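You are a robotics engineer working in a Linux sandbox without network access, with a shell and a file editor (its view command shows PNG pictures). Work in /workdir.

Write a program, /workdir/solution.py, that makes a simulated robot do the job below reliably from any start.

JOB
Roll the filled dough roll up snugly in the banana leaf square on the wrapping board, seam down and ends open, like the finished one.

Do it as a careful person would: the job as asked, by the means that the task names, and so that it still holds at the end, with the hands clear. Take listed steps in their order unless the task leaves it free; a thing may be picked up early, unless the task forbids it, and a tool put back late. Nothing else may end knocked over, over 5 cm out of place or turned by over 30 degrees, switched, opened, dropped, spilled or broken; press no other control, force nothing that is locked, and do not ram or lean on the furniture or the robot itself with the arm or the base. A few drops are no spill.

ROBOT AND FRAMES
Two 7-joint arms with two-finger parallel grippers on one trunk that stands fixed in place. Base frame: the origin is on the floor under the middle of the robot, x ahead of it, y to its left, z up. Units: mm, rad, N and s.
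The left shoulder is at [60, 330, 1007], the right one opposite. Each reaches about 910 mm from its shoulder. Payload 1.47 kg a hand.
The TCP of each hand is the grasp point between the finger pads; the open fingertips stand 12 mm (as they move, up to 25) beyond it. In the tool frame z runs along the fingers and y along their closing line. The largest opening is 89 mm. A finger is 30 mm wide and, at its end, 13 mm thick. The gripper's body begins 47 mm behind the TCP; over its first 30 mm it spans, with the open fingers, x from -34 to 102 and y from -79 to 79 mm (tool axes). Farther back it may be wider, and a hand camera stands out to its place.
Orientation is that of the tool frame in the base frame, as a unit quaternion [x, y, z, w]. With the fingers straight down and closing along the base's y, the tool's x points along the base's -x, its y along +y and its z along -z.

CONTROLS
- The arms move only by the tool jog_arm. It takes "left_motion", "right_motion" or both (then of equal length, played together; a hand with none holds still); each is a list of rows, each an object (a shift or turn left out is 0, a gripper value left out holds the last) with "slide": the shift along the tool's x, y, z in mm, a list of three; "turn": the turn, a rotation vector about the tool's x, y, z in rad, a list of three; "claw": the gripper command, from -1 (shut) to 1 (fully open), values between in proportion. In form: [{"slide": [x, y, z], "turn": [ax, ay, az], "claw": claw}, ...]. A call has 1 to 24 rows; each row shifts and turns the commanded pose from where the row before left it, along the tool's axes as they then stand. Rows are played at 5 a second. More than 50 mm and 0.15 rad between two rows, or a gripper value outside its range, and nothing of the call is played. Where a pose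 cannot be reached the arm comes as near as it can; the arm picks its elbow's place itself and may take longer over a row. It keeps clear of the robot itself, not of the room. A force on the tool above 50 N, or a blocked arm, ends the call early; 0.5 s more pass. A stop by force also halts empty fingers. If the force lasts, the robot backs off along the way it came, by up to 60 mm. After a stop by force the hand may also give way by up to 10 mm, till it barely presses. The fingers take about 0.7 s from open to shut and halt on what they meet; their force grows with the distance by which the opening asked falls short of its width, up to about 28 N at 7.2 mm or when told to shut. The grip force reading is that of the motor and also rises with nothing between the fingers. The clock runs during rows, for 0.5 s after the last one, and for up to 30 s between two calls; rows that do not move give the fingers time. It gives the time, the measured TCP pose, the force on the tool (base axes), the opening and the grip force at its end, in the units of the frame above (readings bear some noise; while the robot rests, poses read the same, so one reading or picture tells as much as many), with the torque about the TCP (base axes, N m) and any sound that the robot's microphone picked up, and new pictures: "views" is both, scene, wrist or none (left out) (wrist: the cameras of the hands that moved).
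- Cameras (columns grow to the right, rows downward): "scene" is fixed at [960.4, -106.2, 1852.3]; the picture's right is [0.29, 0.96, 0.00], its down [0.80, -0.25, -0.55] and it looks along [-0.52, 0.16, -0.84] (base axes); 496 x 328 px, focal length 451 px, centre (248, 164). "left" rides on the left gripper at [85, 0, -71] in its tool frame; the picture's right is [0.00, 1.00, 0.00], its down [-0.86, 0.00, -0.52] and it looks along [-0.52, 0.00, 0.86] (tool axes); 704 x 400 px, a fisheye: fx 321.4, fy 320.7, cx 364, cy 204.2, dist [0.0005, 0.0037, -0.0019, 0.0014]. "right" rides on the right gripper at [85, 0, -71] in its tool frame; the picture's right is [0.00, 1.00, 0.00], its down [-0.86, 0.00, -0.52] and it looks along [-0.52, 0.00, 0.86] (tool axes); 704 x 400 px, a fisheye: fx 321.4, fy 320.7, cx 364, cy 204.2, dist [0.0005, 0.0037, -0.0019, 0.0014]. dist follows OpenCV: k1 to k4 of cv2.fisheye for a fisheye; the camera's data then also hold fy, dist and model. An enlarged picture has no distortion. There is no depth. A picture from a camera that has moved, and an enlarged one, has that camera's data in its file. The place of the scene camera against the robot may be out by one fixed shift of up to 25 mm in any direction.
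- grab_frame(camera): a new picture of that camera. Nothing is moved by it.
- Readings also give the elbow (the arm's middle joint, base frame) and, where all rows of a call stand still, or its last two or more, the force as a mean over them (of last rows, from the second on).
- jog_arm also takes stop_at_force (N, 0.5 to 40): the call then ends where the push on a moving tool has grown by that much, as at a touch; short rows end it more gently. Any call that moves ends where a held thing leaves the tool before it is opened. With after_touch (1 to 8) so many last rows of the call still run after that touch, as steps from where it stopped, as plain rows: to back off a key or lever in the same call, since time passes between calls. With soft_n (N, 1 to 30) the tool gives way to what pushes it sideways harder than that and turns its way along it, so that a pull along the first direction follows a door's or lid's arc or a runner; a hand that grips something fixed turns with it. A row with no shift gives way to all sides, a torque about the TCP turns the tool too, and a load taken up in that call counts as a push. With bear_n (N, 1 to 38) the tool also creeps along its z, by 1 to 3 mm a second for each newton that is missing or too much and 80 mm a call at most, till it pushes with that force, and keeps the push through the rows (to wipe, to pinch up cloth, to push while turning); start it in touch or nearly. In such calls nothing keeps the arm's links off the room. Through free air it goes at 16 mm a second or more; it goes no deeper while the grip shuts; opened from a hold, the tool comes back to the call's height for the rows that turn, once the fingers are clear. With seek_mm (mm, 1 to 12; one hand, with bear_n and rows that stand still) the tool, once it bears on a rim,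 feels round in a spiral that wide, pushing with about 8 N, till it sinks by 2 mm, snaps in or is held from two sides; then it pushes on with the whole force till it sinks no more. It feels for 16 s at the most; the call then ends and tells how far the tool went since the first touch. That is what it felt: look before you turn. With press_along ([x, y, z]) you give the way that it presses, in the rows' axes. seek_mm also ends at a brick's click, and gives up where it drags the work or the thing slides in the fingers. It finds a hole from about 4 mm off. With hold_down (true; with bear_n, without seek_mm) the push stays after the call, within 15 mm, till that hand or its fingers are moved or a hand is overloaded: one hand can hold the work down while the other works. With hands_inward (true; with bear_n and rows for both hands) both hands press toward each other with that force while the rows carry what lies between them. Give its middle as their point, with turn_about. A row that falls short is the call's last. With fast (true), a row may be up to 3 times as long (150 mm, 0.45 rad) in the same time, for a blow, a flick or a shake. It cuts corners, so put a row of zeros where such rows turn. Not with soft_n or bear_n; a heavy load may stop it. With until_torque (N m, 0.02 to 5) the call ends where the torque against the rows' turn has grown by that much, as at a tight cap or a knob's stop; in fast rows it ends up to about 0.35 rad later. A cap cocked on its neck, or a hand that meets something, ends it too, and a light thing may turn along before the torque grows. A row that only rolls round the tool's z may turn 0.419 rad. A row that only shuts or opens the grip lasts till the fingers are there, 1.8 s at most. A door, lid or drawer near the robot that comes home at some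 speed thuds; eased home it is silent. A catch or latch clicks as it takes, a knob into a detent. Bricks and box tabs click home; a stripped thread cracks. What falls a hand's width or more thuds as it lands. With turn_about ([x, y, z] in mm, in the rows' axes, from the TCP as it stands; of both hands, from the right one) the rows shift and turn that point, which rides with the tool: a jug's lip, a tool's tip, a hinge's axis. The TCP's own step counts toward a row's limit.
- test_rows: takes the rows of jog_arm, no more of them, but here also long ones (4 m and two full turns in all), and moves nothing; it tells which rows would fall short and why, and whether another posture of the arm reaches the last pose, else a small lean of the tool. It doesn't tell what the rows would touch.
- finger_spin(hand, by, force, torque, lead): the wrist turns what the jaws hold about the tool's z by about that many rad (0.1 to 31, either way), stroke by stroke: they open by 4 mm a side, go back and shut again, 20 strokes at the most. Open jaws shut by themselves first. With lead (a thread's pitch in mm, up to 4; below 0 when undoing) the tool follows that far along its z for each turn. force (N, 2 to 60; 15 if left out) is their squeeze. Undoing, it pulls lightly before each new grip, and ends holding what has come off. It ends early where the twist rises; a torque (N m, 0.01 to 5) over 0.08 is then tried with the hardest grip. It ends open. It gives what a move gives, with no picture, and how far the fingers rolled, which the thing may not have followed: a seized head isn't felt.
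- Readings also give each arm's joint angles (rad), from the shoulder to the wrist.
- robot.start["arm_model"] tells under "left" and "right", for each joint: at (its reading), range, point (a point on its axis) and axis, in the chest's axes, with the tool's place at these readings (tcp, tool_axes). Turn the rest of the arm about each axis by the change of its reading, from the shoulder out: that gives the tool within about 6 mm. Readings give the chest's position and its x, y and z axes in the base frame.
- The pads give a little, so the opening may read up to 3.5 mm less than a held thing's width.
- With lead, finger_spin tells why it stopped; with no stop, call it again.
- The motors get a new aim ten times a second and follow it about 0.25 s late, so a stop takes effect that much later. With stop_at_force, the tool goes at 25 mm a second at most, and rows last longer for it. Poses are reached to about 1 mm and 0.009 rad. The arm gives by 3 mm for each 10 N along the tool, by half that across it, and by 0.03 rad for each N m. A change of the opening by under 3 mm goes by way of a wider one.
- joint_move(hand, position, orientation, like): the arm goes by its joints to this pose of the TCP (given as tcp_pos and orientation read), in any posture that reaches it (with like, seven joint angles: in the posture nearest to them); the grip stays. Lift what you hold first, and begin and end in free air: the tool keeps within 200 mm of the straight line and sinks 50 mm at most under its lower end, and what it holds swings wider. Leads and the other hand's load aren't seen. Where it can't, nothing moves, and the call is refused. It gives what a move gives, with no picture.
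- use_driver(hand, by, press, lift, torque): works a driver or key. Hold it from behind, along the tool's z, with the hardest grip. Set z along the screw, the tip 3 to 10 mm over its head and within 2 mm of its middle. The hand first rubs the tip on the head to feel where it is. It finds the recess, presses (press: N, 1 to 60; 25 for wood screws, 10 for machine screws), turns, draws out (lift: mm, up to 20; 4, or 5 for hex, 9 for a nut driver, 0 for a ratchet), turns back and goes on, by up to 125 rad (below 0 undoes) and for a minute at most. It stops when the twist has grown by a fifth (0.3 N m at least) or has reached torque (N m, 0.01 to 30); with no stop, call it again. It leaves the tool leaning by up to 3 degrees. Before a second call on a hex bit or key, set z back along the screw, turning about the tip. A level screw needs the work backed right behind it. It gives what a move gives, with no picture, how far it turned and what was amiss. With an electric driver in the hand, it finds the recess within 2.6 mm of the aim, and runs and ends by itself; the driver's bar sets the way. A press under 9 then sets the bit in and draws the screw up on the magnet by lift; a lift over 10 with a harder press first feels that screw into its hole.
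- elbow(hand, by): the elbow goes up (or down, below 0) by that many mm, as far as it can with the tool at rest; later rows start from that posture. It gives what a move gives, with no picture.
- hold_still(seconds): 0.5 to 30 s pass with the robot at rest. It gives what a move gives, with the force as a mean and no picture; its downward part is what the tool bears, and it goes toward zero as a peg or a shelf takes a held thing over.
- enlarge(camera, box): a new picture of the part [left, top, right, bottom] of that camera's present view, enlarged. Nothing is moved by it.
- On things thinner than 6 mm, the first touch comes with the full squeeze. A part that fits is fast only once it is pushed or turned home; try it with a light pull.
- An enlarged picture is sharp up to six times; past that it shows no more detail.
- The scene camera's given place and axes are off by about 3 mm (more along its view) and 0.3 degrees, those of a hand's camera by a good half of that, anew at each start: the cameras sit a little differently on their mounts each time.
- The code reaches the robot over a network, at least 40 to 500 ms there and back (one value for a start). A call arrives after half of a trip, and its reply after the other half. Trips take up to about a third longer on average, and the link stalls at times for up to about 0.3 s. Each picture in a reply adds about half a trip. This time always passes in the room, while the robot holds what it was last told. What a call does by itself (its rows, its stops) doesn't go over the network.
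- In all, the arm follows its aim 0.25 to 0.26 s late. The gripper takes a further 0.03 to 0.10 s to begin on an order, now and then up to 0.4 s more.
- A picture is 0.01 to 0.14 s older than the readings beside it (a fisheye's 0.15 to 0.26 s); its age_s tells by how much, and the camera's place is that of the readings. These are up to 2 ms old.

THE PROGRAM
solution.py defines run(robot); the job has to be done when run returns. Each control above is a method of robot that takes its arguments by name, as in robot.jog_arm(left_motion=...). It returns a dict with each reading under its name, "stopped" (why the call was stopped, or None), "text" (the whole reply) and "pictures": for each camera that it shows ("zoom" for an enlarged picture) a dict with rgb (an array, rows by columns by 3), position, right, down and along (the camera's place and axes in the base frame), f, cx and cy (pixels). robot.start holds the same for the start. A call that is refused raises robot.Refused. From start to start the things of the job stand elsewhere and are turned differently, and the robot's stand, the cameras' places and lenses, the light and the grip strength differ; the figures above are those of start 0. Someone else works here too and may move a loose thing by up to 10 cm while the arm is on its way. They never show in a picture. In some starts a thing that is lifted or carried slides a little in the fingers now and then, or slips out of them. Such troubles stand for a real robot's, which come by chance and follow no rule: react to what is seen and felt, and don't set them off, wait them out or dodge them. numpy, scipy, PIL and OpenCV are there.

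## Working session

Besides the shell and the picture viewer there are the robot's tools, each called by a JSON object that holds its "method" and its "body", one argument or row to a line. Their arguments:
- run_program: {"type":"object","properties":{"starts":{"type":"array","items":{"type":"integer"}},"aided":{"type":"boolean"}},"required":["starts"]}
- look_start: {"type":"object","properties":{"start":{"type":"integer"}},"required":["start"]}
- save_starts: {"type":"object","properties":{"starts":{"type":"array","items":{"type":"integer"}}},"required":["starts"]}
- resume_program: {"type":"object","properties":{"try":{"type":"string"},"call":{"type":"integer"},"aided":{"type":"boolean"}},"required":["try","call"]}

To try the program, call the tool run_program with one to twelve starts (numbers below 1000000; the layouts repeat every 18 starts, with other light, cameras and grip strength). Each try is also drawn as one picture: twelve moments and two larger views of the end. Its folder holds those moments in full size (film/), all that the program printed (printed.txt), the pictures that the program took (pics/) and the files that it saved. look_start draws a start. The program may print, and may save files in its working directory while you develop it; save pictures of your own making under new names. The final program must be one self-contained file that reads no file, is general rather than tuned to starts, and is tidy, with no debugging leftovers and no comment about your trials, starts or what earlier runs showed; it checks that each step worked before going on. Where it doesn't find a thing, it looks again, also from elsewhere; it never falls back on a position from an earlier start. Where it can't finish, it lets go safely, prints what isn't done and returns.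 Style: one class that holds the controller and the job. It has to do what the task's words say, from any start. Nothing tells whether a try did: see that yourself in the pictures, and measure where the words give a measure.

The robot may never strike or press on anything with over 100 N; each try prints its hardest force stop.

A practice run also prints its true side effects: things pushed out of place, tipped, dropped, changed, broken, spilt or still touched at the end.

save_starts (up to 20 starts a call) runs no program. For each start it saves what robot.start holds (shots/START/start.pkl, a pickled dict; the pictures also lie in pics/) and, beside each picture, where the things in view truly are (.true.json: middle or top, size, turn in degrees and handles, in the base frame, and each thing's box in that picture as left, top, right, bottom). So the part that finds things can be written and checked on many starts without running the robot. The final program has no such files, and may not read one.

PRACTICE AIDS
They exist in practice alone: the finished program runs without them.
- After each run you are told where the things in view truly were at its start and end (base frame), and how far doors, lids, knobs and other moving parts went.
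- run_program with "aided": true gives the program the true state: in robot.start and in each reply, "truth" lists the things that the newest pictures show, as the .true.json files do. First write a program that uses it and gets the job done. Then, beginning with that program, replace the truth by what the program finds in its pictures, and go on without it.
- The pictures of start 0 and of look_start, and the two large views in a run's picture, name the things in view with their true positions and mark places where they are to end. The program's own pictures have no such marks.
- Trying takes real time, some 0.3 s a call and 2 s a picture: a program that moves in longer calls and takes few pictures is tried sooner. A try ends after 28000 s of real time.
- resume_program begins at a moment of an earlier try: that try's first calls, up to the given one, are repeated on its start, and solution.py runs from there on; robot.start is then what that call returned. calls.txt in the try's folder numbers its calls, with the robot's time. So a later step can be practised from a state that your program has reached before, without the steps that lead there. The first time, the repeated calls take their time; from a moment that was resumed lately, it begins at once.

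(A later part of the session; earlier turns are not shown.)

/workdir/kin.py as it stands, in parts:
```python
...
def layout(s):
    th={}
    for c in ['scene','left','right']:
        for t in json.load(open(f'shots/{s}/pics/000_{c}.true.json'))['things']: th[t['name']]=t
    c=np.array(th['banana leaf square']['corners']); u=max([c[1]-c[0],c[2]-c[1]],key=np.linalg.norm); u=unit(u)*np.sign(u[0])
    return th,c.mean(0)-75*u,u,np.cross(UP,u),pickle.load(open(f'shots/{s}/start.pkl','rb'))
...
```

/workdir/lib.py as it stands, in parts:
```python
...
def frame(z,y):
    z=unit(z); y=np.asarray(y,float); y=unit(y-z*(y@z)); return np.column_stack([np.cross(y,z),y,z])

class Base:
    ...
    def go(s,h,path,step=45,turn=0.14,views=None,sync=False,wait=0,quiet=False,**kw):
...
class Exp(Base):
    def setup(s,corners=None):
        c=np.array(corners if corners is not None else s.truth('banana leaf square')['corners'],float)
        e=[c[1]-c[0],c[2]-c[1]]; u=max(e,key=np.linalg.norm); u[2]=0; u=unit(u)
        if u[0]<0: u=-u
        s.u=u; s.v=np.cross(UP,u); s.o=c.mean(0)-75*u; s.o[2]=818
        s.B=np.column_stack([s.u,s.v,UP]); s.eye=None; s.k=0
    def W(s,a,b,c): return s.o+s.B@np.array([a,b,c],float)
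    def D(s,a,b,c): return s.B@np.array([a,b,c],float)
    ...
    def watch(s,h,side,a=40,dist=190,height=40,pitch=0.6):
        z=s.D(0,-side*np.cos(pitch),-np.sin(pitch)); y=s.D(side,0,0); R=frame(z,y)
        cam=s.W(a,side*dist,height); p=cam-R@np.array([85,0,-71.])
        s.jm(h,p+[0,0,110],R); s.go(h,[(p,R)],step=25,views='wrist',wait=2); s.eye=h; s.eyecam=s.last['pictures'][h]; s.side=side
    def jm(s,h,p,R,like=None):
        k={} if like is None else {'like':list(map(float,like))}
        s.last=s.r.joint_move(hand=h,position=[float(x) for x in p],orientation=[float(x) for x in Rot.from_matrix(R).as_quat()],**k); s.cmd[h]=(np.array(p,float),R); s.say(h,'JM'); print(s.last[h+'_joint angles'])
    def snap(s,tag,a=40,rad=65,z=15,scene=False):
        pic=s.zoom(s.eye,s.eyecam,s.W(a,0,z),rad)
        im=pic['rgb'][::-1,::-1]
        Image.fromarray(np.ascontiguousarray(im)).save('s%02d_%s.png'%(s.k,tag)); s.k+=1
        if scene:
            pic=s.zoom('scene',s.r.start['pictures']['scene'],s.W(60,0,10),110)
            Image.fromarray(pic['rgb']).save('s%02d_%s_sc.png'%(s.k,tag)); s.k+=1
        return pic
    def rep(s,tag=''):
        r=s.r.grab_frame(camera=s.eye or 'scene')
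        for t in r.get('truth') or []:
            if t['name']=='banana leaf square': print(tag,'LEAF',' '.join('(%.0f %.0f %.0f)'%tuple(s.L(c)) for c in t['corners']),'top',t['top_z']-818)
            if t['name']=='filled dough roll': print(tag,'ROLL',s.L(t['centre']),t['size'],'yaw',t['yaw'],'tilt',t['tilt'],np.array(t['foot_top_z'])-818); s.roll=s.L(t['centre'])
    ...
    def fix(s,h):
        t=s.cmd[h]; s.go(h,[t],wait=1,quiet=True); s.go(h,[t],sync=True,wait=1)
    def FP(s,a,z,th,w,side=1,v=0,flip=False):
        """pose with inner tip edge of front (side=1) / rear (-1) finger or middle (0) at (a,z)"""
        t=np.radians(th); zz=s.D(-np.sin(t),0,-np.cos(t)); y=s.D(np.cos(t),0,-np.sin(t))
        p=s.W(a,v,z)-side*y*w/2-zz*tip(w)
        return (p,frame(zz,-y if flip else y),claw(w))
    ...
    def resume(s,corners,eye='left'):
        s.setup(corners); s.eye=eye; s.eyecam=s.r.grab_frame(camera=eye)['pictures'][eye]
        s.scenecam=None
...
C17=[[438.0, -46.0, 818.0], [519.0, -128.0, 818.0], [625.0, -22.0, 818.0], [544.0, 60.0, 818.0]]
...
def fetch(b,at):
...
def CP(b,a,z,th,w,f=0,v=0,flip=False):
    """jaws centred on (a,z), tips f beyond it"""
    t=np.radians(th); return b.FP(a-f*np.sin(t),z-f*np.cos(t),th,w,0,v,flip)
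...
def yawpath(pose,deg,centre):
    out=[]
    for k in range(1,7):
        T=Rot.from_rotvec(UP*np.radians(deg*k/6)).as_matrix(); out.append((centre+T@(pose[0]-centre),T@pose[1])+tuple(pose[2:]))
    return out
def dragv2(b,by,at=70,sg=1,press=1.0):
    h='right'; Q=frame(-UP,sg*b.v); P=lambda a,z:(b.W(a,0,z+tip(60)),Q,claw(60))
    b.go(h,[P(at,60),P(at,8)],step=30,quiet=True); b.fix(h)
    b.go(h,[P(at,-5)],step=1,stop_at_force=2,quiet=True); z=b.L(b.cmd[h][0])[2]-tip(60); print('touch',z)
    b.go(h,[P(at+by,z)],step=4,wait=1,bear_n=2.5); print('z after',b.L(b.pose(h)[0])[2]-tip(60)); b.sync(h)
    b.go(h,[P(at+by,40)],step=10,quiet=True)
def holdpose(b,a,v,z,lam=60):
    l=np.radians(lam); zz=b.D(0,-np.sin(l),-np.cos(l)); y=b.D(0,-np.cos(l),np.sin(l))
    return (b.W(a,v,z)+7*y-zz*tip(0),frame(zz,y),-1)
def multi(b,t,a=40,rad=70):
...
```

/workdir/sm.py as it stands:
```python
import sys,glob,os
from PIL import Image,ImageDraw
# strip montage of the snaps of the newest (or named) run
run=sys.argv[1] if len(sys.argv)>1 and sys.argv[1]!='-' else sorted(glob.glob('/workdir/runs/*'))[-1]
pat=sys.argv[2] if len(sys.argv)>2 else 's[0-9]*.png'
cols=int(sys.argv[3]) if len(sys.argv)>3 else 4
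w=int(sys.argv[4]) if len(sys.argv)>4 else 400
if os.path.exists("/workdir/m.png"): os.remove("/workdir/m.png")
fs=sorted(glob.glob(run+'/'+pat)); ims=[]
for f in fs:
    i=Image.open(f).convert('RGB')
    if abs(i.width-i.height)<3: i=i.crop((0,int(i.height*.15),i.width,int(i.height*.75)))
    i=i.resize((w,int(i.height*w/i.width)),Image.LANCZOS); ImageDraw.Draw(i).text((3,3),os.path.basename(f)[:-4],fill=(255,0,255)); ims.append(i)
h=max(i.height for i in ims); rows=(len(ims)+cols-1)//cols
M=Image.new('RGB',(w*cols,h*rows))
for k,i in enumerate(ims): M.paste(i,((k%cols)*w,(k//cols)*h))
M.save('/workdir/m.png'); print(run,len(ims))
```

View /workdir/m.png

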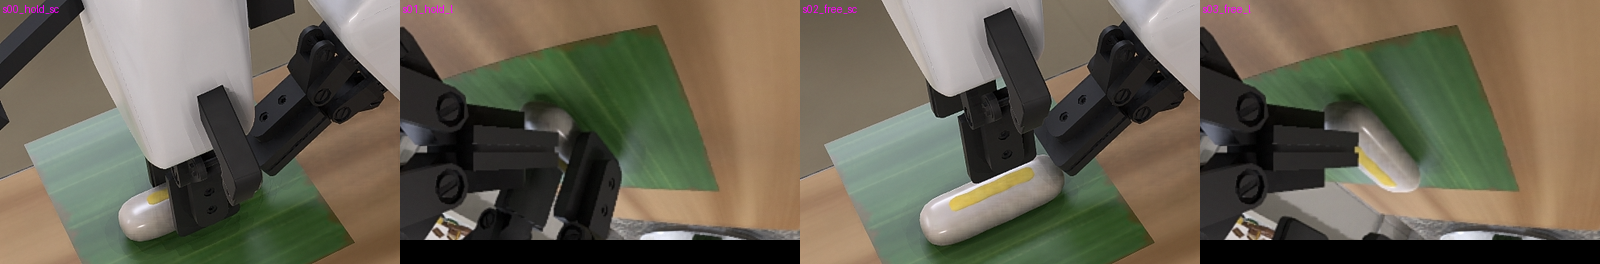

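View /workdir/runs/022_start17/film.png

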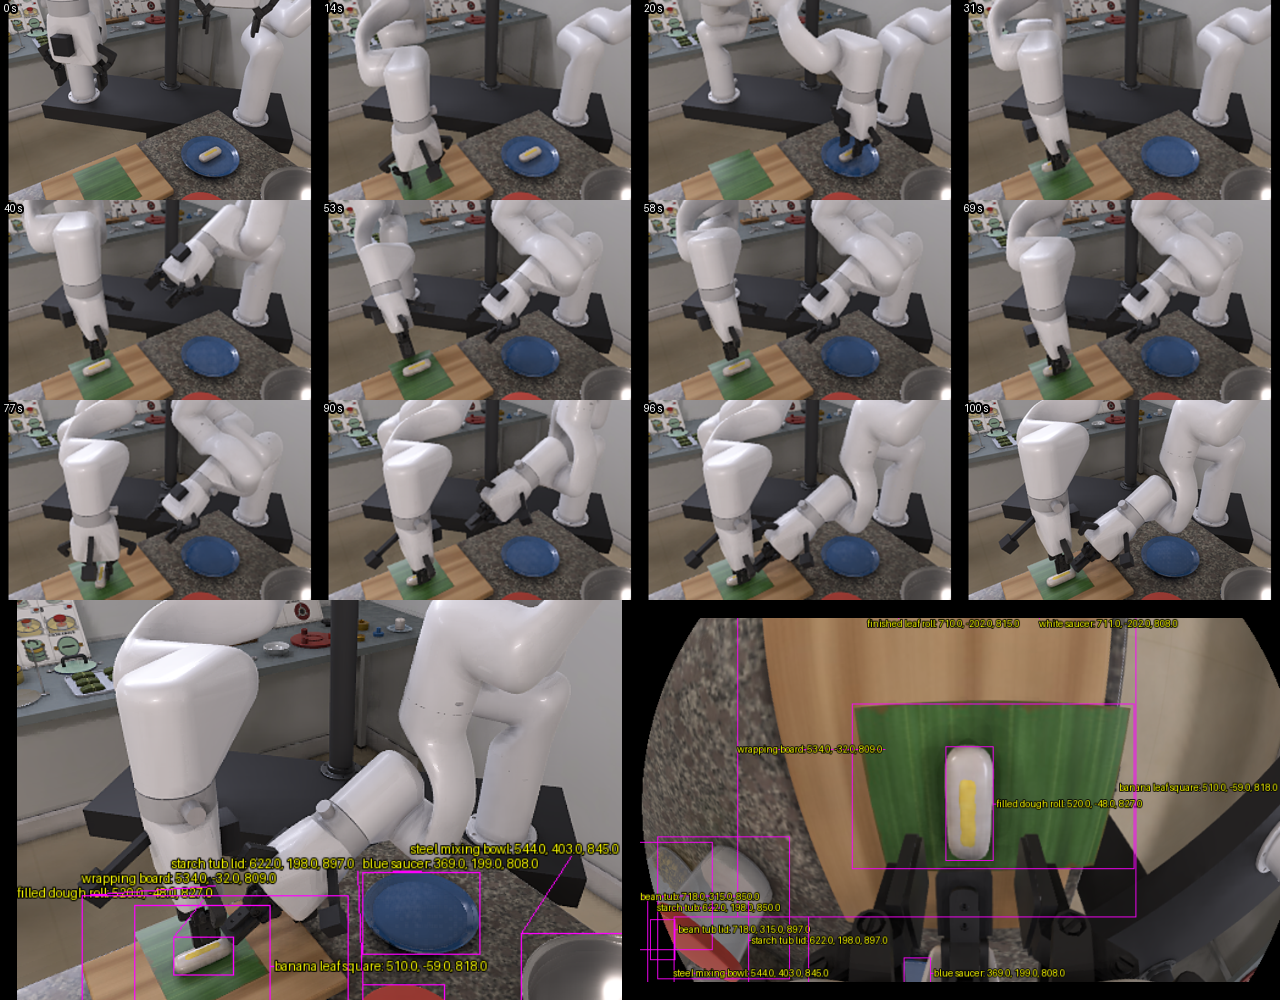

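```bash
cd /workdir && ls runs/022_start17/pics runs/022_start17/film; cat runs/021_start17/printed.txt | head -40
```

```text
runs/022_start17/film:
00_0s.png
01_14s.png
02_20s.png
03_31s.png
04_40s.png
05_53s.png
06_58s.png
07_69s.png
08_77s.png
09_90s.png
10_96s.png
11_100s.png

runs/022_start17/pics:
076_left.json
076_left.png
077_left.json
077_left.png
089_scene.json
089_scene.png
090_zoom.json
090_zoom.png
091_left.json
091_left.png
094_zoom.json
094_zoom.png
095_left.json
095_left.png
 r t 9.0 err [ 0.5  0.2 -0.3] rot [ 0.1 -0.  -0.2] F [ 0.  -0.3  0. ] w 60.1 g 0.1
STOP stopped in row 8 (right hand): the force on the tool changed by as muc
touch 0.7924948989628433
 r t 13.8 err [ 0.3 -0.1 -0.7] rot [ 0.  -0.3 -0.1] F [0.6 0.4 4.8] w 60.1 g 0.7
z after 0.09249489896284047
 r t 22.0 err [-0.1  0.4  0.5] rot [-0.1  0.2 -0.1] F [ 0.1 -0.2 -0.1] w 40.1 g 0.1
 r t 25.2 err [-0.1  0.4 -0.1] rot [ 0.2 -0.1  0.3] F [ 0.4  0.2 -0.1] w 25.7 g 5.3
 r t 31.9 err [-0.4  1.5  0.4] rot [ 0.  0. -0.] F [ 0.4 -0.3 -0.2] w 25.7 g 5.6
JM l t 40.8 err [0.1 0.3 0.4] rot [-0.1 -0.3  0.1] F [ 0.6 -0.1  0.5] w 88.9 g 0.2
[0.131, -0.499, 0.19, 2.892, -1.168, -0.49, -2.234]
 l t 43.9 err [-1.3  1.1 -0.8] rot [-0.  -0.2  0. ] F [-0.1  0.   0.1] w 88.9 g 0.1
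 LEAF (-36 57 -1) (-36 -58 -1) (114 -58 0) (114 57 0) top 0.0
 ROLL [22.3  0.4  9. ] [72.0, 26.0, 17.0] yaw -44.0 tilt 5 [-1. 18.]
 r t 49.9 err [ 0.3 -0.4 -0.2] rot [ 0.1 -0.1  0.1] F [-0.7 -1.1  1.3] w 0.0 g 22.5
 r t 54.8 err [-0.4 -1.   1.1] rot [-0.   0.   0.1] F [0.4 0.1 0.8] w 0.0 g 22.7
 LEAF (-24 55 26) (-20 -56 30) (115 -57 0) (114 58 0) top 32.0
 ROLL [22.3  0.4  9. ] [72.0, 26.0, 17.0] yaw -44.0 tilt 6 [-1. 19.]
 r t 58.4 err [ 0.2 -0.3  0.3] rot [0.  0.1 0. ] F [ 0.6 -0.4  0.1] w 0.0 g 22.8
 LEAF (8 58 9) (8 -58 12) (115 -57 0) (114 58 0) top 49.0
 ROLL [22.3  0.4  9. ] [72.0, 26.0, 17.0] yaw -44.0 tilt 5 [-1. 18.]
 r t 60.7 err [-0.7 -0.4  0.3] rot [-0.   0.1 -0. ] F [-0.6 -0.1  0. ] w 0.0 g 22.6
 LEAF (9 58 10) (10 -57 6) (115 -57 0) (114 58 0) top 39.0
 ROLL [22.3  0.4  9. ] [72.0, 26.0, 17.0] yaw -44.0 tilt 6 [-1. 19.]
 r t 63.5 err [-0.3 -0.2 -0.2] rot [-0.   0.1  0.1] F [-0.1 -0.4 -0.4] w 10.0 g 0.1
 LEAF (8 57 10) (10 -58 5) (115 -57 0) (114 58 0) top 23.0
 ROLL [22.3  0.4  9. ] [72.0, 26.0, 17.0] yaw -44.0 tilt 4 [-1. 18.]
 r t 65.6 err [-0.5  0.1  0.1] rot [-0.   0.1  0.1] F [-0.2 -0.1  1.1] w 39.7 g 0.1
 LEAF (8 57 10) (10 -58 5) (115 -57 0) (114 58 0) top 21.0
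 ROLL [22.3  0.4  9. ] [72.0, 26.0, 17.0] yaw -44.0 tilt 4 [-1. 18.]
 r t 67.7 err [0.3 0.5 0.3] rot [-0.   0.1  0.1] F [-0.1  0.1  0. ] w 39.7 g 0.3
 LEAF (9 58 8) (10 -58 8) (113 -58 0) (114 58 0) top 19.0
 ROLL [23.   1.1  9. ] [72.0, 26.0, 17.0] yaw -44.0 tilt 14 [-3. 21.]
 r t 69.4 err [ 0.  -0.4  0.2] rot [-0.   0.1  0.1] F [-0.1 -0.6  0.6] w 26.3 g 7.4
 LEAF (10 57 5) (10 -58 6) (114 -58 0) (115 56 0) top 19.0
 ROLL [23.7  0.4  9. ] [72.0, 26.0, 17.0] yaw -44.0 tilt 4 [-1. 19.]
 r t 71.0 err [-0.   0.6  0.3] rot [-0.   0.1  0.1] F [ 0.  -0.6 -0.3] w 26.3 g 7.2
 r t 72.6 err [-1.2  0.3 -0.6] rot [-0.   0.1  0.1] F [0.7 0.3 0.3] w 26.3 g 7.0
 r t 80.9 err [-0.1  0.3  0.5] rot [-0.1 -0.   0.2] F [-0.4 -0.2 -0.4] w 25.4 g 5.5
 r t 82.9 err [-0.   0.1 -0.5] rot [-0.1  0.1 -0.2] F [ 0.2 -0.2 -0.1] w 25.4 g 6.1
 LEAF (-32 55 0) (-33 -60 0) (66 -60 17) (75 54 12) top 25.0
```

```bash
cd /workdir && cat >> lib.py <<'EOF'
def fpath2(b,pts,side,res=3.0,v=0,flip=False):
    out=[]; pts=[np.array(p[:4],float) for p in pts]
    for p,q in zip(pts,pts[1:]):
        d=q-p; n=max(1,int(np.ceil(max(np.hypot(d[0],d[1])/res,abs(d[2])/(1.5*res),abs(d[3])/(2*res)))))
        out+=[b.FP(*(p+d*(i+1)/n),side=side,v=v,flip=flip) for i in range(n)]
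    return out
def play(b,pts,side,S,tag,h='right',**k):
    seg=[pts[0]]
    for i,p in enumerate(pts[1:],1):
        seg.append(p)
        if len(p)>4 or i==len(pts)-1:
            b.go(h,fpath2(b,seg,side,**k),quiet=False); seg=[p]
            if len(p)>4 and S: S('%s%d'%(tag,i))
def other(p,side):
    """same pose given by the other finger"""
    t=np.radians(p[2]); return (p[0]-side*p[3]*np.cos(t),p[1]+side*p[3]*np.sin(t),p[2],p[3])
EOF
cat > e15.py <<'EOF'
def run(robot):
    b=Exp(robot); b.setup(C17); h='right'
    def S(t,a=15,rad=65,z=15): b.snap(t,a=a,rad=rad,z=z); b.rep()
    b.go('left',[(np.array([330,520,1150.]),b.cmd['left'][1])],quiet=True)
    dragv2(b,-35,at=90,sg=-1)
    c=26
    fetch(b,c); b.watch('left',1,25,290,30); b.rep()
    b.go(h,[b.FP(-52,60,-20,70,-1),b.FP(-50,10,-55,70,-1),b.FP(-48,-8.5,-55,70,-1)],step=20,quiet=True); b.fix(h)
    pts=[(-48,-8.5,-55,70),(-23,-8.5,-55,70,1),(-21,3,-55,70),(c-35,9,-55,70,1),(c-27,17,-45,70),(c-16,23,-30,70,1),(c-2,22,-15,60,1),(c+8,21,-15,40),(c+8,21,-15,10,1)]
    play(b,pts,-1,S,'a')
    pts=[other(pts[-1],-1),(c+18,20.5,0,10),(c+18,20.5,0,44,1),(c+19,15,0,44),(c+17.5,10,0,44),(c+14,5.5,0,40,1),(c+13.5,5.5,0,30),(c+12,5.5,0,24,1)]
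    play(b,pts,1,S,'b')
    b.go(h,[CP(b,c,10,0,24),CP(b,52,10,0,24)],step=8)
    b.go(h,yawpath(CP(b,52,10,0,24),-180,b.W(52,0,0)),turn=.14,step=10)
    b.go(h,[CP(b,52,5.5,0,24,flip=True)],wait=1); S('down',30,75)
EOF
cat lib.py e15.py > solution.py
```

```text
(no output)
```

{"method": "run_program", "body": {
  "starts": [17],
  "aided": true
}}

```text
start 17: the program ran to its end; ended at 80 s after 55 calls; force stops 0; side effects: dough roll is still touched; leaf square is still touched; picture: runs/023_start17/film.png
truly, at the start (base frame, mm): banana leaf square middle [532.0, -34.0, 818.0]; filled dough roll middle [369.0, 200.0, 813.0], turned -43.0 degrees; wrapping board middle [534.0, -32.0, 809.0], turned -45.0 degrees; blue saucer middle [369.0, 200.0, 808.0], turned 137.0 degrees; finished leaf roll middle [710.0, -202.0, 815.0], turned -53.0 degrees; white saucer middle [711.0, -202.0, 808.0], turned 135.0 degrees; starch tub lid middle [622.0, 198.0, 897.0], turned 135.0 degrees; starch tub middle [622.0, 198.0, 850.0], turned 135.0 degrees; steel mixing bowl middle [544.0, 403.0, 845.0], turned 135.0 degrees
truly, at the end (base frame, mm): banana leaf square middle [501.0, -73.0, 826.0]; filled dough roll middle [518.0, -54.0, 827.0], turned 134.0 degrees; wrapping board middle [534.0, -32.0, 809.0], turned -45.0 degrees; blue saucer middle [369.0, 200.0, 808.0], turned 137.0 degrees; white saucer middle [711.0, -202.0, 808.0], turned 135.0 degrees; starch tub middle [622.0, 198.0, 850.0], turned 135.0 degrees; starch tub lid middle [622.0, 198.0, 897.0], turned 135.0 degrees; steel mixing bowl middle [544.0, 403.0, 845.0], turned 135.0 degrees; bean tub middle [718.0, 315.0, 850.0], turned 135.0 degrees; bean tub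 lid middle [718.0, 315.0, 897.0], turned 135.0 degrees
err [-0.2 -0.4 -0.1] rot [0.2 0.1 0.1] F [ 0.6 -0.3  0.5] w 88.9 g 0.2
[0.134, -0.492, 0.185, 2.883, -1.185, -0.487, -2.215]
 l t 43.7 err [-1.7  1.2 -1. ] rot [ 0.3  0.  -0. ] F [-0.1  0.   0.1] w 88.9 g 0.1
 LEAF (-36 57 -1) (-36 -58 -1) (114 -58 0) (114 58 0) top 0.0
 ROLL [24.4  1.1  9. ] [72.0, 26.0, 17.0] yaw -44.0 tilt 6 [-1. 18.]
 r t 49.1 err [ 0.6 -0.2  0.4] rot [-0.2  0.1 -0.3] F [0.7 0.1 0.6] w 69.9 g 0.0
 r t 51.5 err [ 0.  -0.2  0.5] rot [-0.2  0.1 -0.3] F [-0.1  0.4 -0.1] w 69.9 g 0.1
 LEAF (-36 57 1) (-36 -58 1) (114 -58 0) (114 58 0) top 2.0
 ROLL [24.4  1.1  9. ] [72.0, 26.0, 17.0] yaw -44.0 tilt 6 [-1. 18.]
 r t 54.5 err [ 0.2 -0.4 -0. ] rot [-0.2  0.1 -0.3] F [-0.   0.3  0.4] w 69.9 g 0.0
 LEAF (-31 58 23) (-30 -58 22) (114 -58 0) (114 58 0) top 24.0
 ROLL [24.4  1.1  9. ] [72.0, 26.0, 17.0] yaw -44.0 tilt 6 [-1. 18.]
 r t 57.5 err [ 1.  -1.6 -0. ] rot [ 0.   0.  -0.2] F [-1.2 -0.5 -0.3] w 69.9 g 0.0
 LEAF (8 58 19) (9 -57 21) (114 -58 0) (114 58 0) top 52.0
 ROLL [25.9  1.1  9. ] [72.0, 26.0, 17.0] yaw -44.0 tilt 0 [ 0. 17.]
 r t 59.8 err [-0.1 -1.6  0.2] rot [ 0.2 -0.1 -0.4] F [-0.6 -1.   0.6] w 60.0 g 0.0
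 LEAF (13 58 9) (14 -57 10) (114 -58 0) (114 58 0) top 41.0
 ROLL [26.6  0.4  9. ] [72.0, 26.0, 17.0] yaw -44.0 tilt 6 [-1. 19.]
 r t 63.5 err [ 0.1 -1.6  0.4] rot [ 0.1 -0.  -0.4] F [-0.5  0.2 -0.3] w 10.4 g 0.0
 LEAF (12 58 8) (12 -58 9) (114 -58 0) (114 57 0) top 28.0
 ROLL [25.9  1.1  9. ] [72.0, 26.0, 17.0] yaw -44.0 tilt 5 [-1. 18.]
 r t 66.7 err [ 0.6 -0.4 -0.7] rot [ 0.  -0.1 -0.2] F [-0.1 -0.4 -0.4] w 44.0 g 0.1
 LEAF (-1 58 44) (0 -57 46) (114 -58 0) (114 57 0) top 46.0
 ROLL [24.4  1.1  9. ] [72.0, 26.0, 17.0] yaw -44.0 tilt 5 [-1. 18.]
 r t 69.5 err [ 0.6 -1.1  0.1] rot [-0.  -0.3 -0.3] F [-0.2 -0.1  1.1] w 39.7 g 0.1
 LEAF (-1 58 43) (0 -57 45) (114 -58 0) (115 58 0) top 45.0
 ROLL [24.4  1.1  9. ] [72.0, 26.0, 17.0] yaw -44.0 tilt 5 [-1. 18.]
 r t 71.3 err [ 0.6 -2.1 -0.5] rot [-0.  -0.3 -0.3] F [-0.3  0.1  0.7] w 25.8 g 5.7
 LEAF (14 58 12) (14 -58 6) (116 -60 0) (118 56 0) top 42.0
 ROLL [27.3  1.1  9. ] [72.0, 26.0, 17.0] yaw -45.0 tilt 7 [-2. 19.]
 r t 73.5 err [-0.3 -1.8  0.9] rot [ 0.  -0.1 -0.3] F [0.1 0.8 1. ] w 25.3 g 3.7
 r t 78.8 err [-0.8 -1.   0.4] rot [ 0.3 -0.  -0.5] F [0.2 0.1 0.2] w 24.7 g 3.2
 r t 79.8 err [ 0.2 -1.   1.2] rot [ 0.1 -0.1 -0.3] F [1.  1.1 1.5] w 25.1 g 4.2
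 LEAF (-37 51 -1) (-36 -64 -1) (66 -63 6) (66 52 8) top 43.0
 ROLL [51.3 -4.6  9. ] [72.0, 26.0, 17.0] yaw 134.0 tilt 12 [-2. 20.]
```

```bash
cd /workdir && python sm.py - 's[0-9]*.png' 3 520
```

```text
/workdir/runs/023_start17 9
```

View /workdir/m.png

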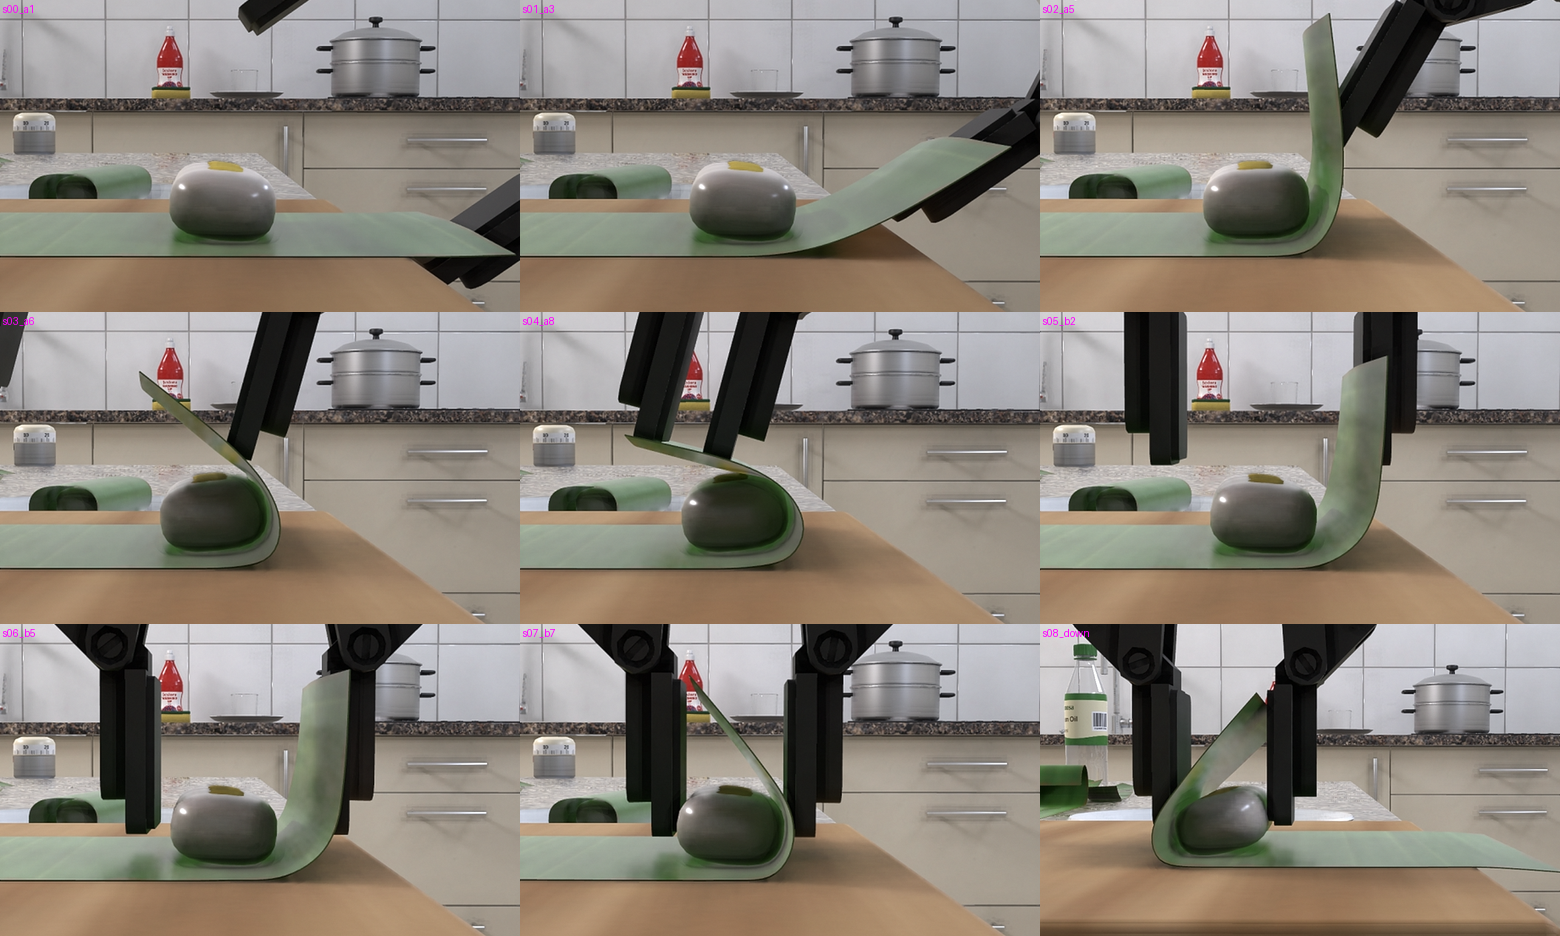

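```bash
cd /workdir && tail -3 runs/023_start17/calls.txt && cat > e16.py <<'EOF'
def run(robot):
    b=Exp(robot); b.resume(C17); h='right'; c=52; F=dict(flip=True)
    def S(t,a=35,rad=65,z=15): b.snap(t,a=a,rad=rad,z=z); b.rep()
    M=lambda t: multi(b,t)
    b.cmd[h]=CP(b,52,5.5,0,24,flip=True)[:2]; watch=b.cmd['left']; jw=b.last['left_joint angles']
    S('start')
    play(b,[(c+12,5.5,0,24),(c+16,5.5,0,40),(c+17,6,0,70),(c+18,19,0,70),(c+12,23,0,70,1),(c+2,21.5,0,70),(c-4,19.5,0,70,1)],1,S,'a',**F)
    q=holdpose(b,c+8,130,100)
    b.go('left',[(b.cmd['left'][0]+[0,0,100],b.cmd['left'][1],-1)],quiet=True)
    b.jm('left',q[0],q[1])
    b.go('left',[holdpose(b,c+8,28,35)],step=15,quiet=True); b.fix('left'); b.go('left',[holdpose(b,c+8,28,19)],step=4,wait=1); M('hold')
    b.go(h,[b.FP(c-4,60,0,70,1,**F)],step=10,quiet=True); M('free')
    b.go(h,[b.FP(-52,60,-20,80,-1,**F),b.FP(-50,10,-55,80,-1,**F),b.FP(-48,-8.5,-55,80,-1,**F)],step=20,quiet=True); b.fix(h)
    pts=[(-48,-8.5,-55,80),(-23,-8.5,-55,80),(-21,3,-55,80),(c-40,9,-55,80,1),(c-27,15,-45,80),(c-15,22,-30,80,1)]
    play(b,pts,-1,M,'b',**F)
    b.go('left',[holdpose(b,c+8,30,24),holdpose(b,c+8,90,45)],step=8,quiet=True); b.go('left',[q],step=20,quiet=True)
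    b.jm('left',watch[0]+[0,0,100],watch[1],like=jw); b.go('left',[watch+(1,)],step=25,wait=3,views='wrist',quiet=True); b.eyecam=b.last['pictures']['left']; S('left')
    pts=[(c-15,22,-30,80),(c-2,23,-15,70,1),(c+8,20.5,-15,70,1),(c+8,20.5,-15,10,1)]
    play(b,pts,-1,S,'c',**F)
    pts=[other(pts[-1],-1),(c+18,21,0,10),(c+18,21,0,46,1),(c+19,15,0,46),(c+17.5,10,0,46),(c+14.5,5.5,0,42,1),(c+14,5.5,0,31),(c+12.5,5.5,0,25,1)]
    play(b,pts,1,S,'d',**F)
EOF
cat lib.py e16.py > solution.py
```

```text
53 79.8 s jog_arm
54 79.9 s enlarge
55 80.4 s grab_frame
```

{"method": "resume_program", "body": {
  "try": "023_start17",
  "call": 55,
  "aided": true
}}

```text
start 17: the program ran to its end; ended at 142 s after 55 calls; force stops 0; side effects: leaf square is still touched; picture: runs/024_start17/film.png
truly, at the start (base frame, mm): banana leaf square middle [532.0, -34.0, 818.0]; filled dough roll middle [369.0, 200.0, 813.0], turned -43.0 degrees; wrapping board middle [534.0, -32.0, 809.0], turned -45.0 degrees; blue saucer middle [369.0, 200.0, 808.0], turned 137.0 degrees; finished leaf roll middle [710.0, -202.0, 815.0], turned -53.0 degrees; white saucer middle [711.0, -202.0, 808.0], turned 135.0 degrees; starch tub lid middle [622.0, 198.0, 897.0], turned 135.0 degrees; starch tub middle [622.0, 198.0, 850.0], turned 135.0 degrees; steel mixing bowl middle [544.0, 403.0, 845.0], turned 135.0 degrees
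truly, at the end (base frame, mm): banana leaf square middle [532.0, -41.0, 823.0]; filled dough roll middle [518.0, -52.0, 827.0], turned 135.0 degrees; wrapping board middle [534.0, -32.0, 809.0], turned -45.0 degrees; blue saucer middle [369.0, 200.0, 808.0], turned 137.0 degrees; white saucer middle [711.0, -202.0, 808.0], turned 135.0 degrees; starch tub middle [622.0, 198.0, 850.0], turned 135.0 degrees; starch tub lid middle [622.0, 198.0, 897.0], turned 135.0 degrees; steel mixing bowl middle [544.0, 403.0, 845.0], turned 135.0 degrees; bean tub middle [718.0, 315.0, 850.0], turned 135.0 degrees; bean tub lid middle [718.0, 315.0, 897.0], turned 135.0 degrees
-0.   0. ] F [-0.1  0.1 -0.1] w 0.0 g 22.7
[0.201, -0.063, 0.223, 2.918, -0.457, -0.787, 1.728]
 l t 97.1 err [-0.2  0.8 -0.1] rot [-0.2  0.3 -0. ] F [ 0.1 -1.1  0. ] w 0.0 g 22.8
 l t 98.6 err [ 0.3  1.7 -0.4] rot [-0.2  0.3 -0. ] F [-0.1 -0.1  0. ] w 0.0 g 22.9
hold LEAF (-42 53 -4) (-43 -62 -4) (65 -62 9) (66 53 9) top 28.0
hold ROLL [51.3 -3.2  9. ] yaw 137.0 tilt 11
free LEAF (-42 53 -4) (-43 -62 -4) (65 -62 9) (66 53 8) top 34.0
free ROLL [51.3 -3.2  9. ] yaw 137.0 tilt 12
 r t 105.6 err [-0.7  0.8  0. ] rot [ 0.1 -0.1 -0.2] F [ 0.3  0.3 -0.1] w 80.0 g 0.0
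 r t 111.7 err [ 1.  -0.4  0.2] rot [ 0.1 -0.1 -0.2] F [-0.3  0.  -0.5] w 80.0 g 0.1
b3 LEAF (-31 52 40) (-32 -63 36) (66 -62 9) (66 53 9) top 41.0
b3 ROLL [52.7 -3.2  9. ] yaw 137.0 tilt 12
 r t 114.9 err [ 0.3  0.3 -0.5] rot [-0.  -0.1  0.2] F [0.9 0.5 0.1] w 80.0 g 0.0
b5 LEAF (16 53 81) (12 -61 81) (70 -61 12) (67 53 6) top 81.0
b5 ROLL [54.1 -3.2  9. ] yaw 138.0 tilt 1
JM l t 123.8 err [ 0.2 -0.5 -0.2] rot [ 0.1  0.  -0. ] F [0.3 0.6 0.2] w 0.0 g 23.1
[-0.885, -0.935, 1.03, 2.826, -1.192, -1.168, -1.854]
 LEAF (24 53 84) (8 -61 78) (100 -60 27) (95 55 29) top 84.0
 ROLL [55.6 -3.2  9. ] [72.0, 26.0, 17.0] yaw 138.0 tilt 3 [-1. 18.]
 r t 128.4 err [ 0.3 -0.6 -0.1] rot [-0.  -0.2 -0.1] F [0.4 0.4 1. ] w 69.9 g 0.0
 LEAF (39 53 12) (41 -63 12) (109 -61 17) (109 54 20) top 26.0
 ROLL [55.6 -3.2  9. ] [72.0, 26.0, 17.0] yaw 138.0 tilt 3 [-1. 18.]
 r t 130.4 err [ 0.7 -0.  -0.4] rot [-0.1 -0.2  0. ] F [-0.4 -0.3  0.8] w 69.9 g 0.1
 LEAF (39 53 12) (43 -63 6) (115 -58 4) (109 56 6) top 18.0
 ROLL [55.6 -3.2  9. ] [72.0, 26.0, 17.0] yaw 138.0 tilt 3 [-1. 18.]
 r t 133.5 err [-0.1  0.3 -0.4] rot [ 0.1 -0.1 -0.1] F [ 0.6 -0.7 -0.1] w 10.5 g 0.1
 LEAF (38 53 11) (40 -63 9) (110 -62 6) (110 53 7) top 18.0
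 ROLL [55.6 -3.2  9. ] [72.0, 26.0, 17.0] yaw 138.0 tilt 3 [-1. 18.]
 r t 136.7 err [-0.3  0.6 -0.7] rot [-0.1 -0.  -0. ] F [-1.3  0.1 -0.7] w 46.0 g 0.0
 LEAF (38 53 12) (40 -63 10) (109 -62 10) (108 53 12) top 23.0
 ROLL [55.6 -3.2  9. ] [72.0, 26.0, 17.0] yaw 138.0 tilt 3 [-1. 18.]
 r t 139.6 err [ 0.9  0.1 -0.5] rot [-0.1  0.1 -0. ] F [ 0.8 -0.4 -0.1] w 42.2 g 0.0
 LEAF (39 53 8) (39 -61 9) (102 -64 1) (107 51 1) top 22.0
 ROLL [52.7 -3.2  9. ] [72.0, 26.0, 17.0] yaw 136.0 tilt 10 [-2. 19.]
 r t 141.3 err [ 0.9  0.1 -1.2] rot [-0.1 -0.  -0. ] F [-0.5 -0.2  0.6] w 26.9 g 5.4
 LEAF (40 53 7) (39 -61 8) (104 -63 0) (106 52 1) top 22.0
 ROLL [52.7 -3.2  9. ] [72.0, 26.0, 17.0] yaw 135.0 tilt 7 [-1. 19.]
```

```bash
cd /workdir && python sm.py - 's[0-9]*.png' 4 400
```

```text
/workdir/runs/024_start17 18
```

View /workdir/m.png

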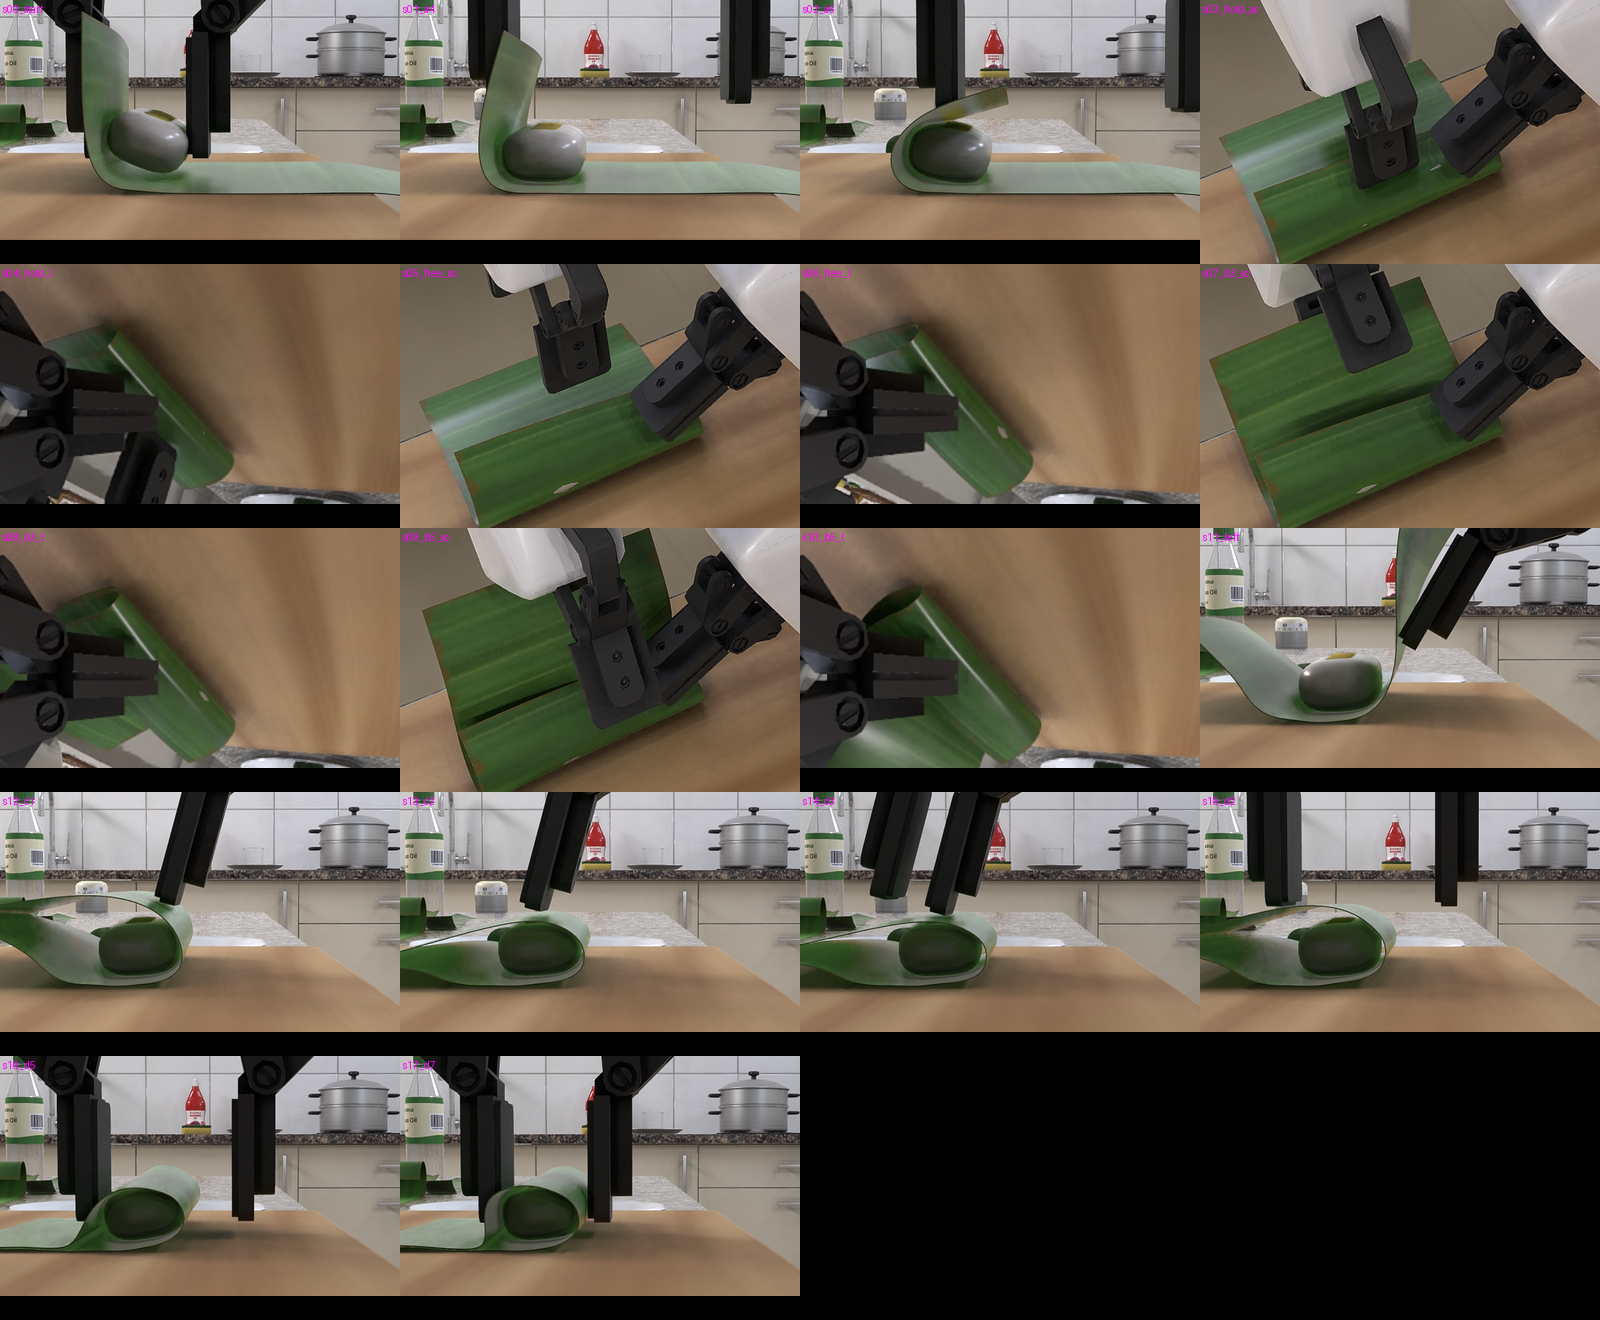

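```bash
cd /workdir && cat runs/024_start17/calls.txt | sed -n 56,112p | tr '\n' ';' ; python - <<'EOF'
from kin import *
for s in range(18):
    th,o,u,v,st=layout(s); c=st['pictures']['scene']; d=np.array(c['position'])-(o+40*u)
    P=o+40*u; dd=P-np.array(c['position']); z=dd@c['along']; px=(c['cx']+c['f']*(dd@c['right'])/z,c['cy']+c['f']*(dd@c['down'])/z)
    print(s,'cam u,v,z',np.round([d@u,d@v,d[2]]),'px',np.round(px),'f',c['f'],'o',np.round(o),'yaw',round(np.degrees(np.arctan2(u[1],u[0]))))
EOF
```

```text
56 79.4 s grab_frame;57 79.5 s enlarge;58 80.0 s grab_frame;59 83.8 s jog_arm;60 83.9 s enlarge;61 84.3 s grab_frame;62 86.3 s jog_arm;63 86.4 s enlarge;64 86.9 s grab_frame;65 88.1 s jog_arm;66 92.8 s joint_move;67 95.2 s jog_arm;68 96.1 s jog_arm;69 97.1 s jog_arm;70 98.6 s jog_arm;71 98.7 s grab_frame;72 98.8 s enlarge;73 99.0 s grab_frame;74 100.7 s jog_arm;75 100.7 s enlarge;76 101.0 s grab_frame;77 103.7 s jog_arm;78 104.7 s jog_arm;79 105.6 s jog_arm;80 111.0 s jog_arm;81 111.7 s jog_arm;82 111.8 s enlarge;83 112.0 s grab_frame;84 114.9 s jog_arm;85 114.9 s enlarge;86 115.2 s grab_frame;87 117.7 s jog_arm;88 119.0 s jog_arm;89 123.8 s joint_move;90 126.1 s jog_arm;91 126.3 s enlarge;92 126.8 s grab_frame;93 128.4 s jog_arm;94 128.5 s enlarge;95 129.0 s grab_frame;96 130.4 s jog_arm;97 130.4 s enlarge;98 130.9 s grab_frame;99 133.5 s jog_arm;100 133.6 s enlarge;101 134.1 s grab_frame;102 136.7 s jog_arm;103 136.7 s enlarge;104 137.1 s grab_frame;105 139.6 s jog_arm;106 139.7 s enlarge;107 140.2 s grab_frame;108 141.3 s jog_arm;109 141.4 s enlarge;110 141.8 s grab_frame;0 cam u,v,z [ 199. -349. 1034.] px [241. 259.] f 450.6 o [544. -33. 818.] yaw 46
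1 cam u,v,z [ 250. -201.  658.] px [216. 287.] f 422.8 o [597. -40. 818.] yaw 49
2 cam u,v,z [ -49. -414.  520.] px [300. 299.] f 404.7 o [ 584. -193.  818.] yaw 45
3 cam u,v,z [442. 266. 671.] px [158. 217.] f 450.6 o [ 610. -115.  818.] yaw 46
4 cam u,v,z [501. 465. 569.] px [150. 197.] f 419.7 o [ 583. -115.  818.] yaw 46
5 cam u,v,z [509. 348. 628.] px [124. 254.] f 450.6 o [ 606. -186.  818.] yaw 52
6 cam u,v,z [466. -98. 561.] px [158. 272.] f 450.6 o [ 573. -125.  818.] yaw 43
7 cam u,v,z [ 125. -390.  506.] px [237. 294.] f 450.6 o [ 565. -148.  818.] yaw 48
8 cam u,v,z [441. 460. 525.] px [169. 204.] f 405.6 o [ 370. -136.  818.] yaw -4
9 cam u,v,z [579. 128. 581.] px [129. 236.] f 450.6 o [ 560. -199.  818.] yaw 43
10 cam u,v,z [198. 442. 669.] px [158. 228.] f 448.3 o [ 363. -128.  818.] yaw -16
11 cam u,v,z [ -55. -351.  602.] px [292. 299.] f 434.6 o [ 576. -141.  818.] yaw 46
12 cam u,v,z [-113. -253.  674.] px [289. 304.] f 428.6 o [ 539. -118.  818.] yaw 47
13 cam u,v,z [302. -34. 730.] px [169. 280.] f 450.6 o [ 549. -206.  818.] yaw 39
14 cam u,v,z [532. 310. 544.] px [121. 256.] f 450.6 o [607. -80. 818.] yaw 38
15 cam u,v,z [ -24. -393.  521.] px [266. 301.] f 417.6 o [ 564. -230.  818.] yaw 48
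16 cam u,v,z [-180. -369.  531.] px [302. 298.] f 450.6 o [ 512. -115.  818.] yaw 43
17 cam u,v,z [ 481. -139.  509.] px [157. 276.] f 450.6 o [478. -87. 818.] yaw 45
```

```bash
cd /workdir && cat >> lib.py <<'EOF'
def towatch(b,a=45,like=(0.134,-0.492,0.185,2.883,-1.185,-0.487,-2.215)):
    z=b.D(0,-np.cos(.6),-np.sin(.6)); R=frame(z,b.u); p=b.W(a,290,30)-R@np.array([85,0,-71.])
    b.jm('left',p+[0,0,100],R,like=like); b.go('left',[(p,R,1)],step=25,wait=3,views='wrist',quiet=True); b.eyecam=b.last['pictures']['left']
EOF
cat > e17.py <<'EOF'
def run(robot):
    b=Exp(robot); b.resume(C17); h='right'; c=52; F=dict(flip=True)
    def S(t,a=c,rad=55,z=20): b.snap(t,a=a,rad=rad,z=z); b.rep()
    M=lambda t: multi(b,t)
    b.cmd[h]=b.FP(c-4,19.5,0,70,1,**F)[:2]
    q=holdpose(b,c+14,130,100)
    b.jm('left',q[0],q[1])
    b.go('left',[holdpose(b,c+14,28,35)],step=15,quiet=True); b.fix('left'); b.go('left',[holdpose(b,c+14,28,17.5)],step=4,wait=1)
    b.go(h,[b.FP(c-4,60,0,70,1,**F)],step=10,quiet=True); M('free')
    b.go(h,[b.FP(-52,60,-20,80,-1,**F),b.FP(-50,10,-55,80,-1,**F),b.FP(-48,-8.5,-55,80,-1,**F)],step=20,quiet=True); b.fix(h)
    pts=[(-48,-8.5,-55,80),(-23,-8.5,-55,80),(-21,3,-55,80),(c-57,8,-55,80),(c-45,28,-45,80),(c-28,37,-30,80,1),(c-12,37,-20,80,1),(c-4,33,-20,80,1)]
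    play(b,pts,-1,M,'b',**F)
    b.go('left',[holdpose(b,c+22,34,22),holdpose(b,c+40,90,45)],step=8,quiet=True); b.go('left',[q],step=20,quiet=True)
    towatch(b,c); S('left')
    pts=[(c-4,33,-20,80),(c+4,27,-15,80,1),(c+12,21,-15,80,1),(c+12,21,-15,8,1)]
    play(b,pts,-1,S,'c',**F)
    pts=[other(pts[-1],-1),(c+19,20.5,0,8),(c+19,20.5,0,50,1),(c+19,15,0,50),(c+17.5,10,0,50),(c+14.5,5.5,0,46,1),(c+14,5.5,0,31),(c+12.5,5.5,0,25,1)]
    play(b,pts,1,S,'d',**F)
EOF
cat lib.py e17.py > solution.py
```

```text
(no output)
```

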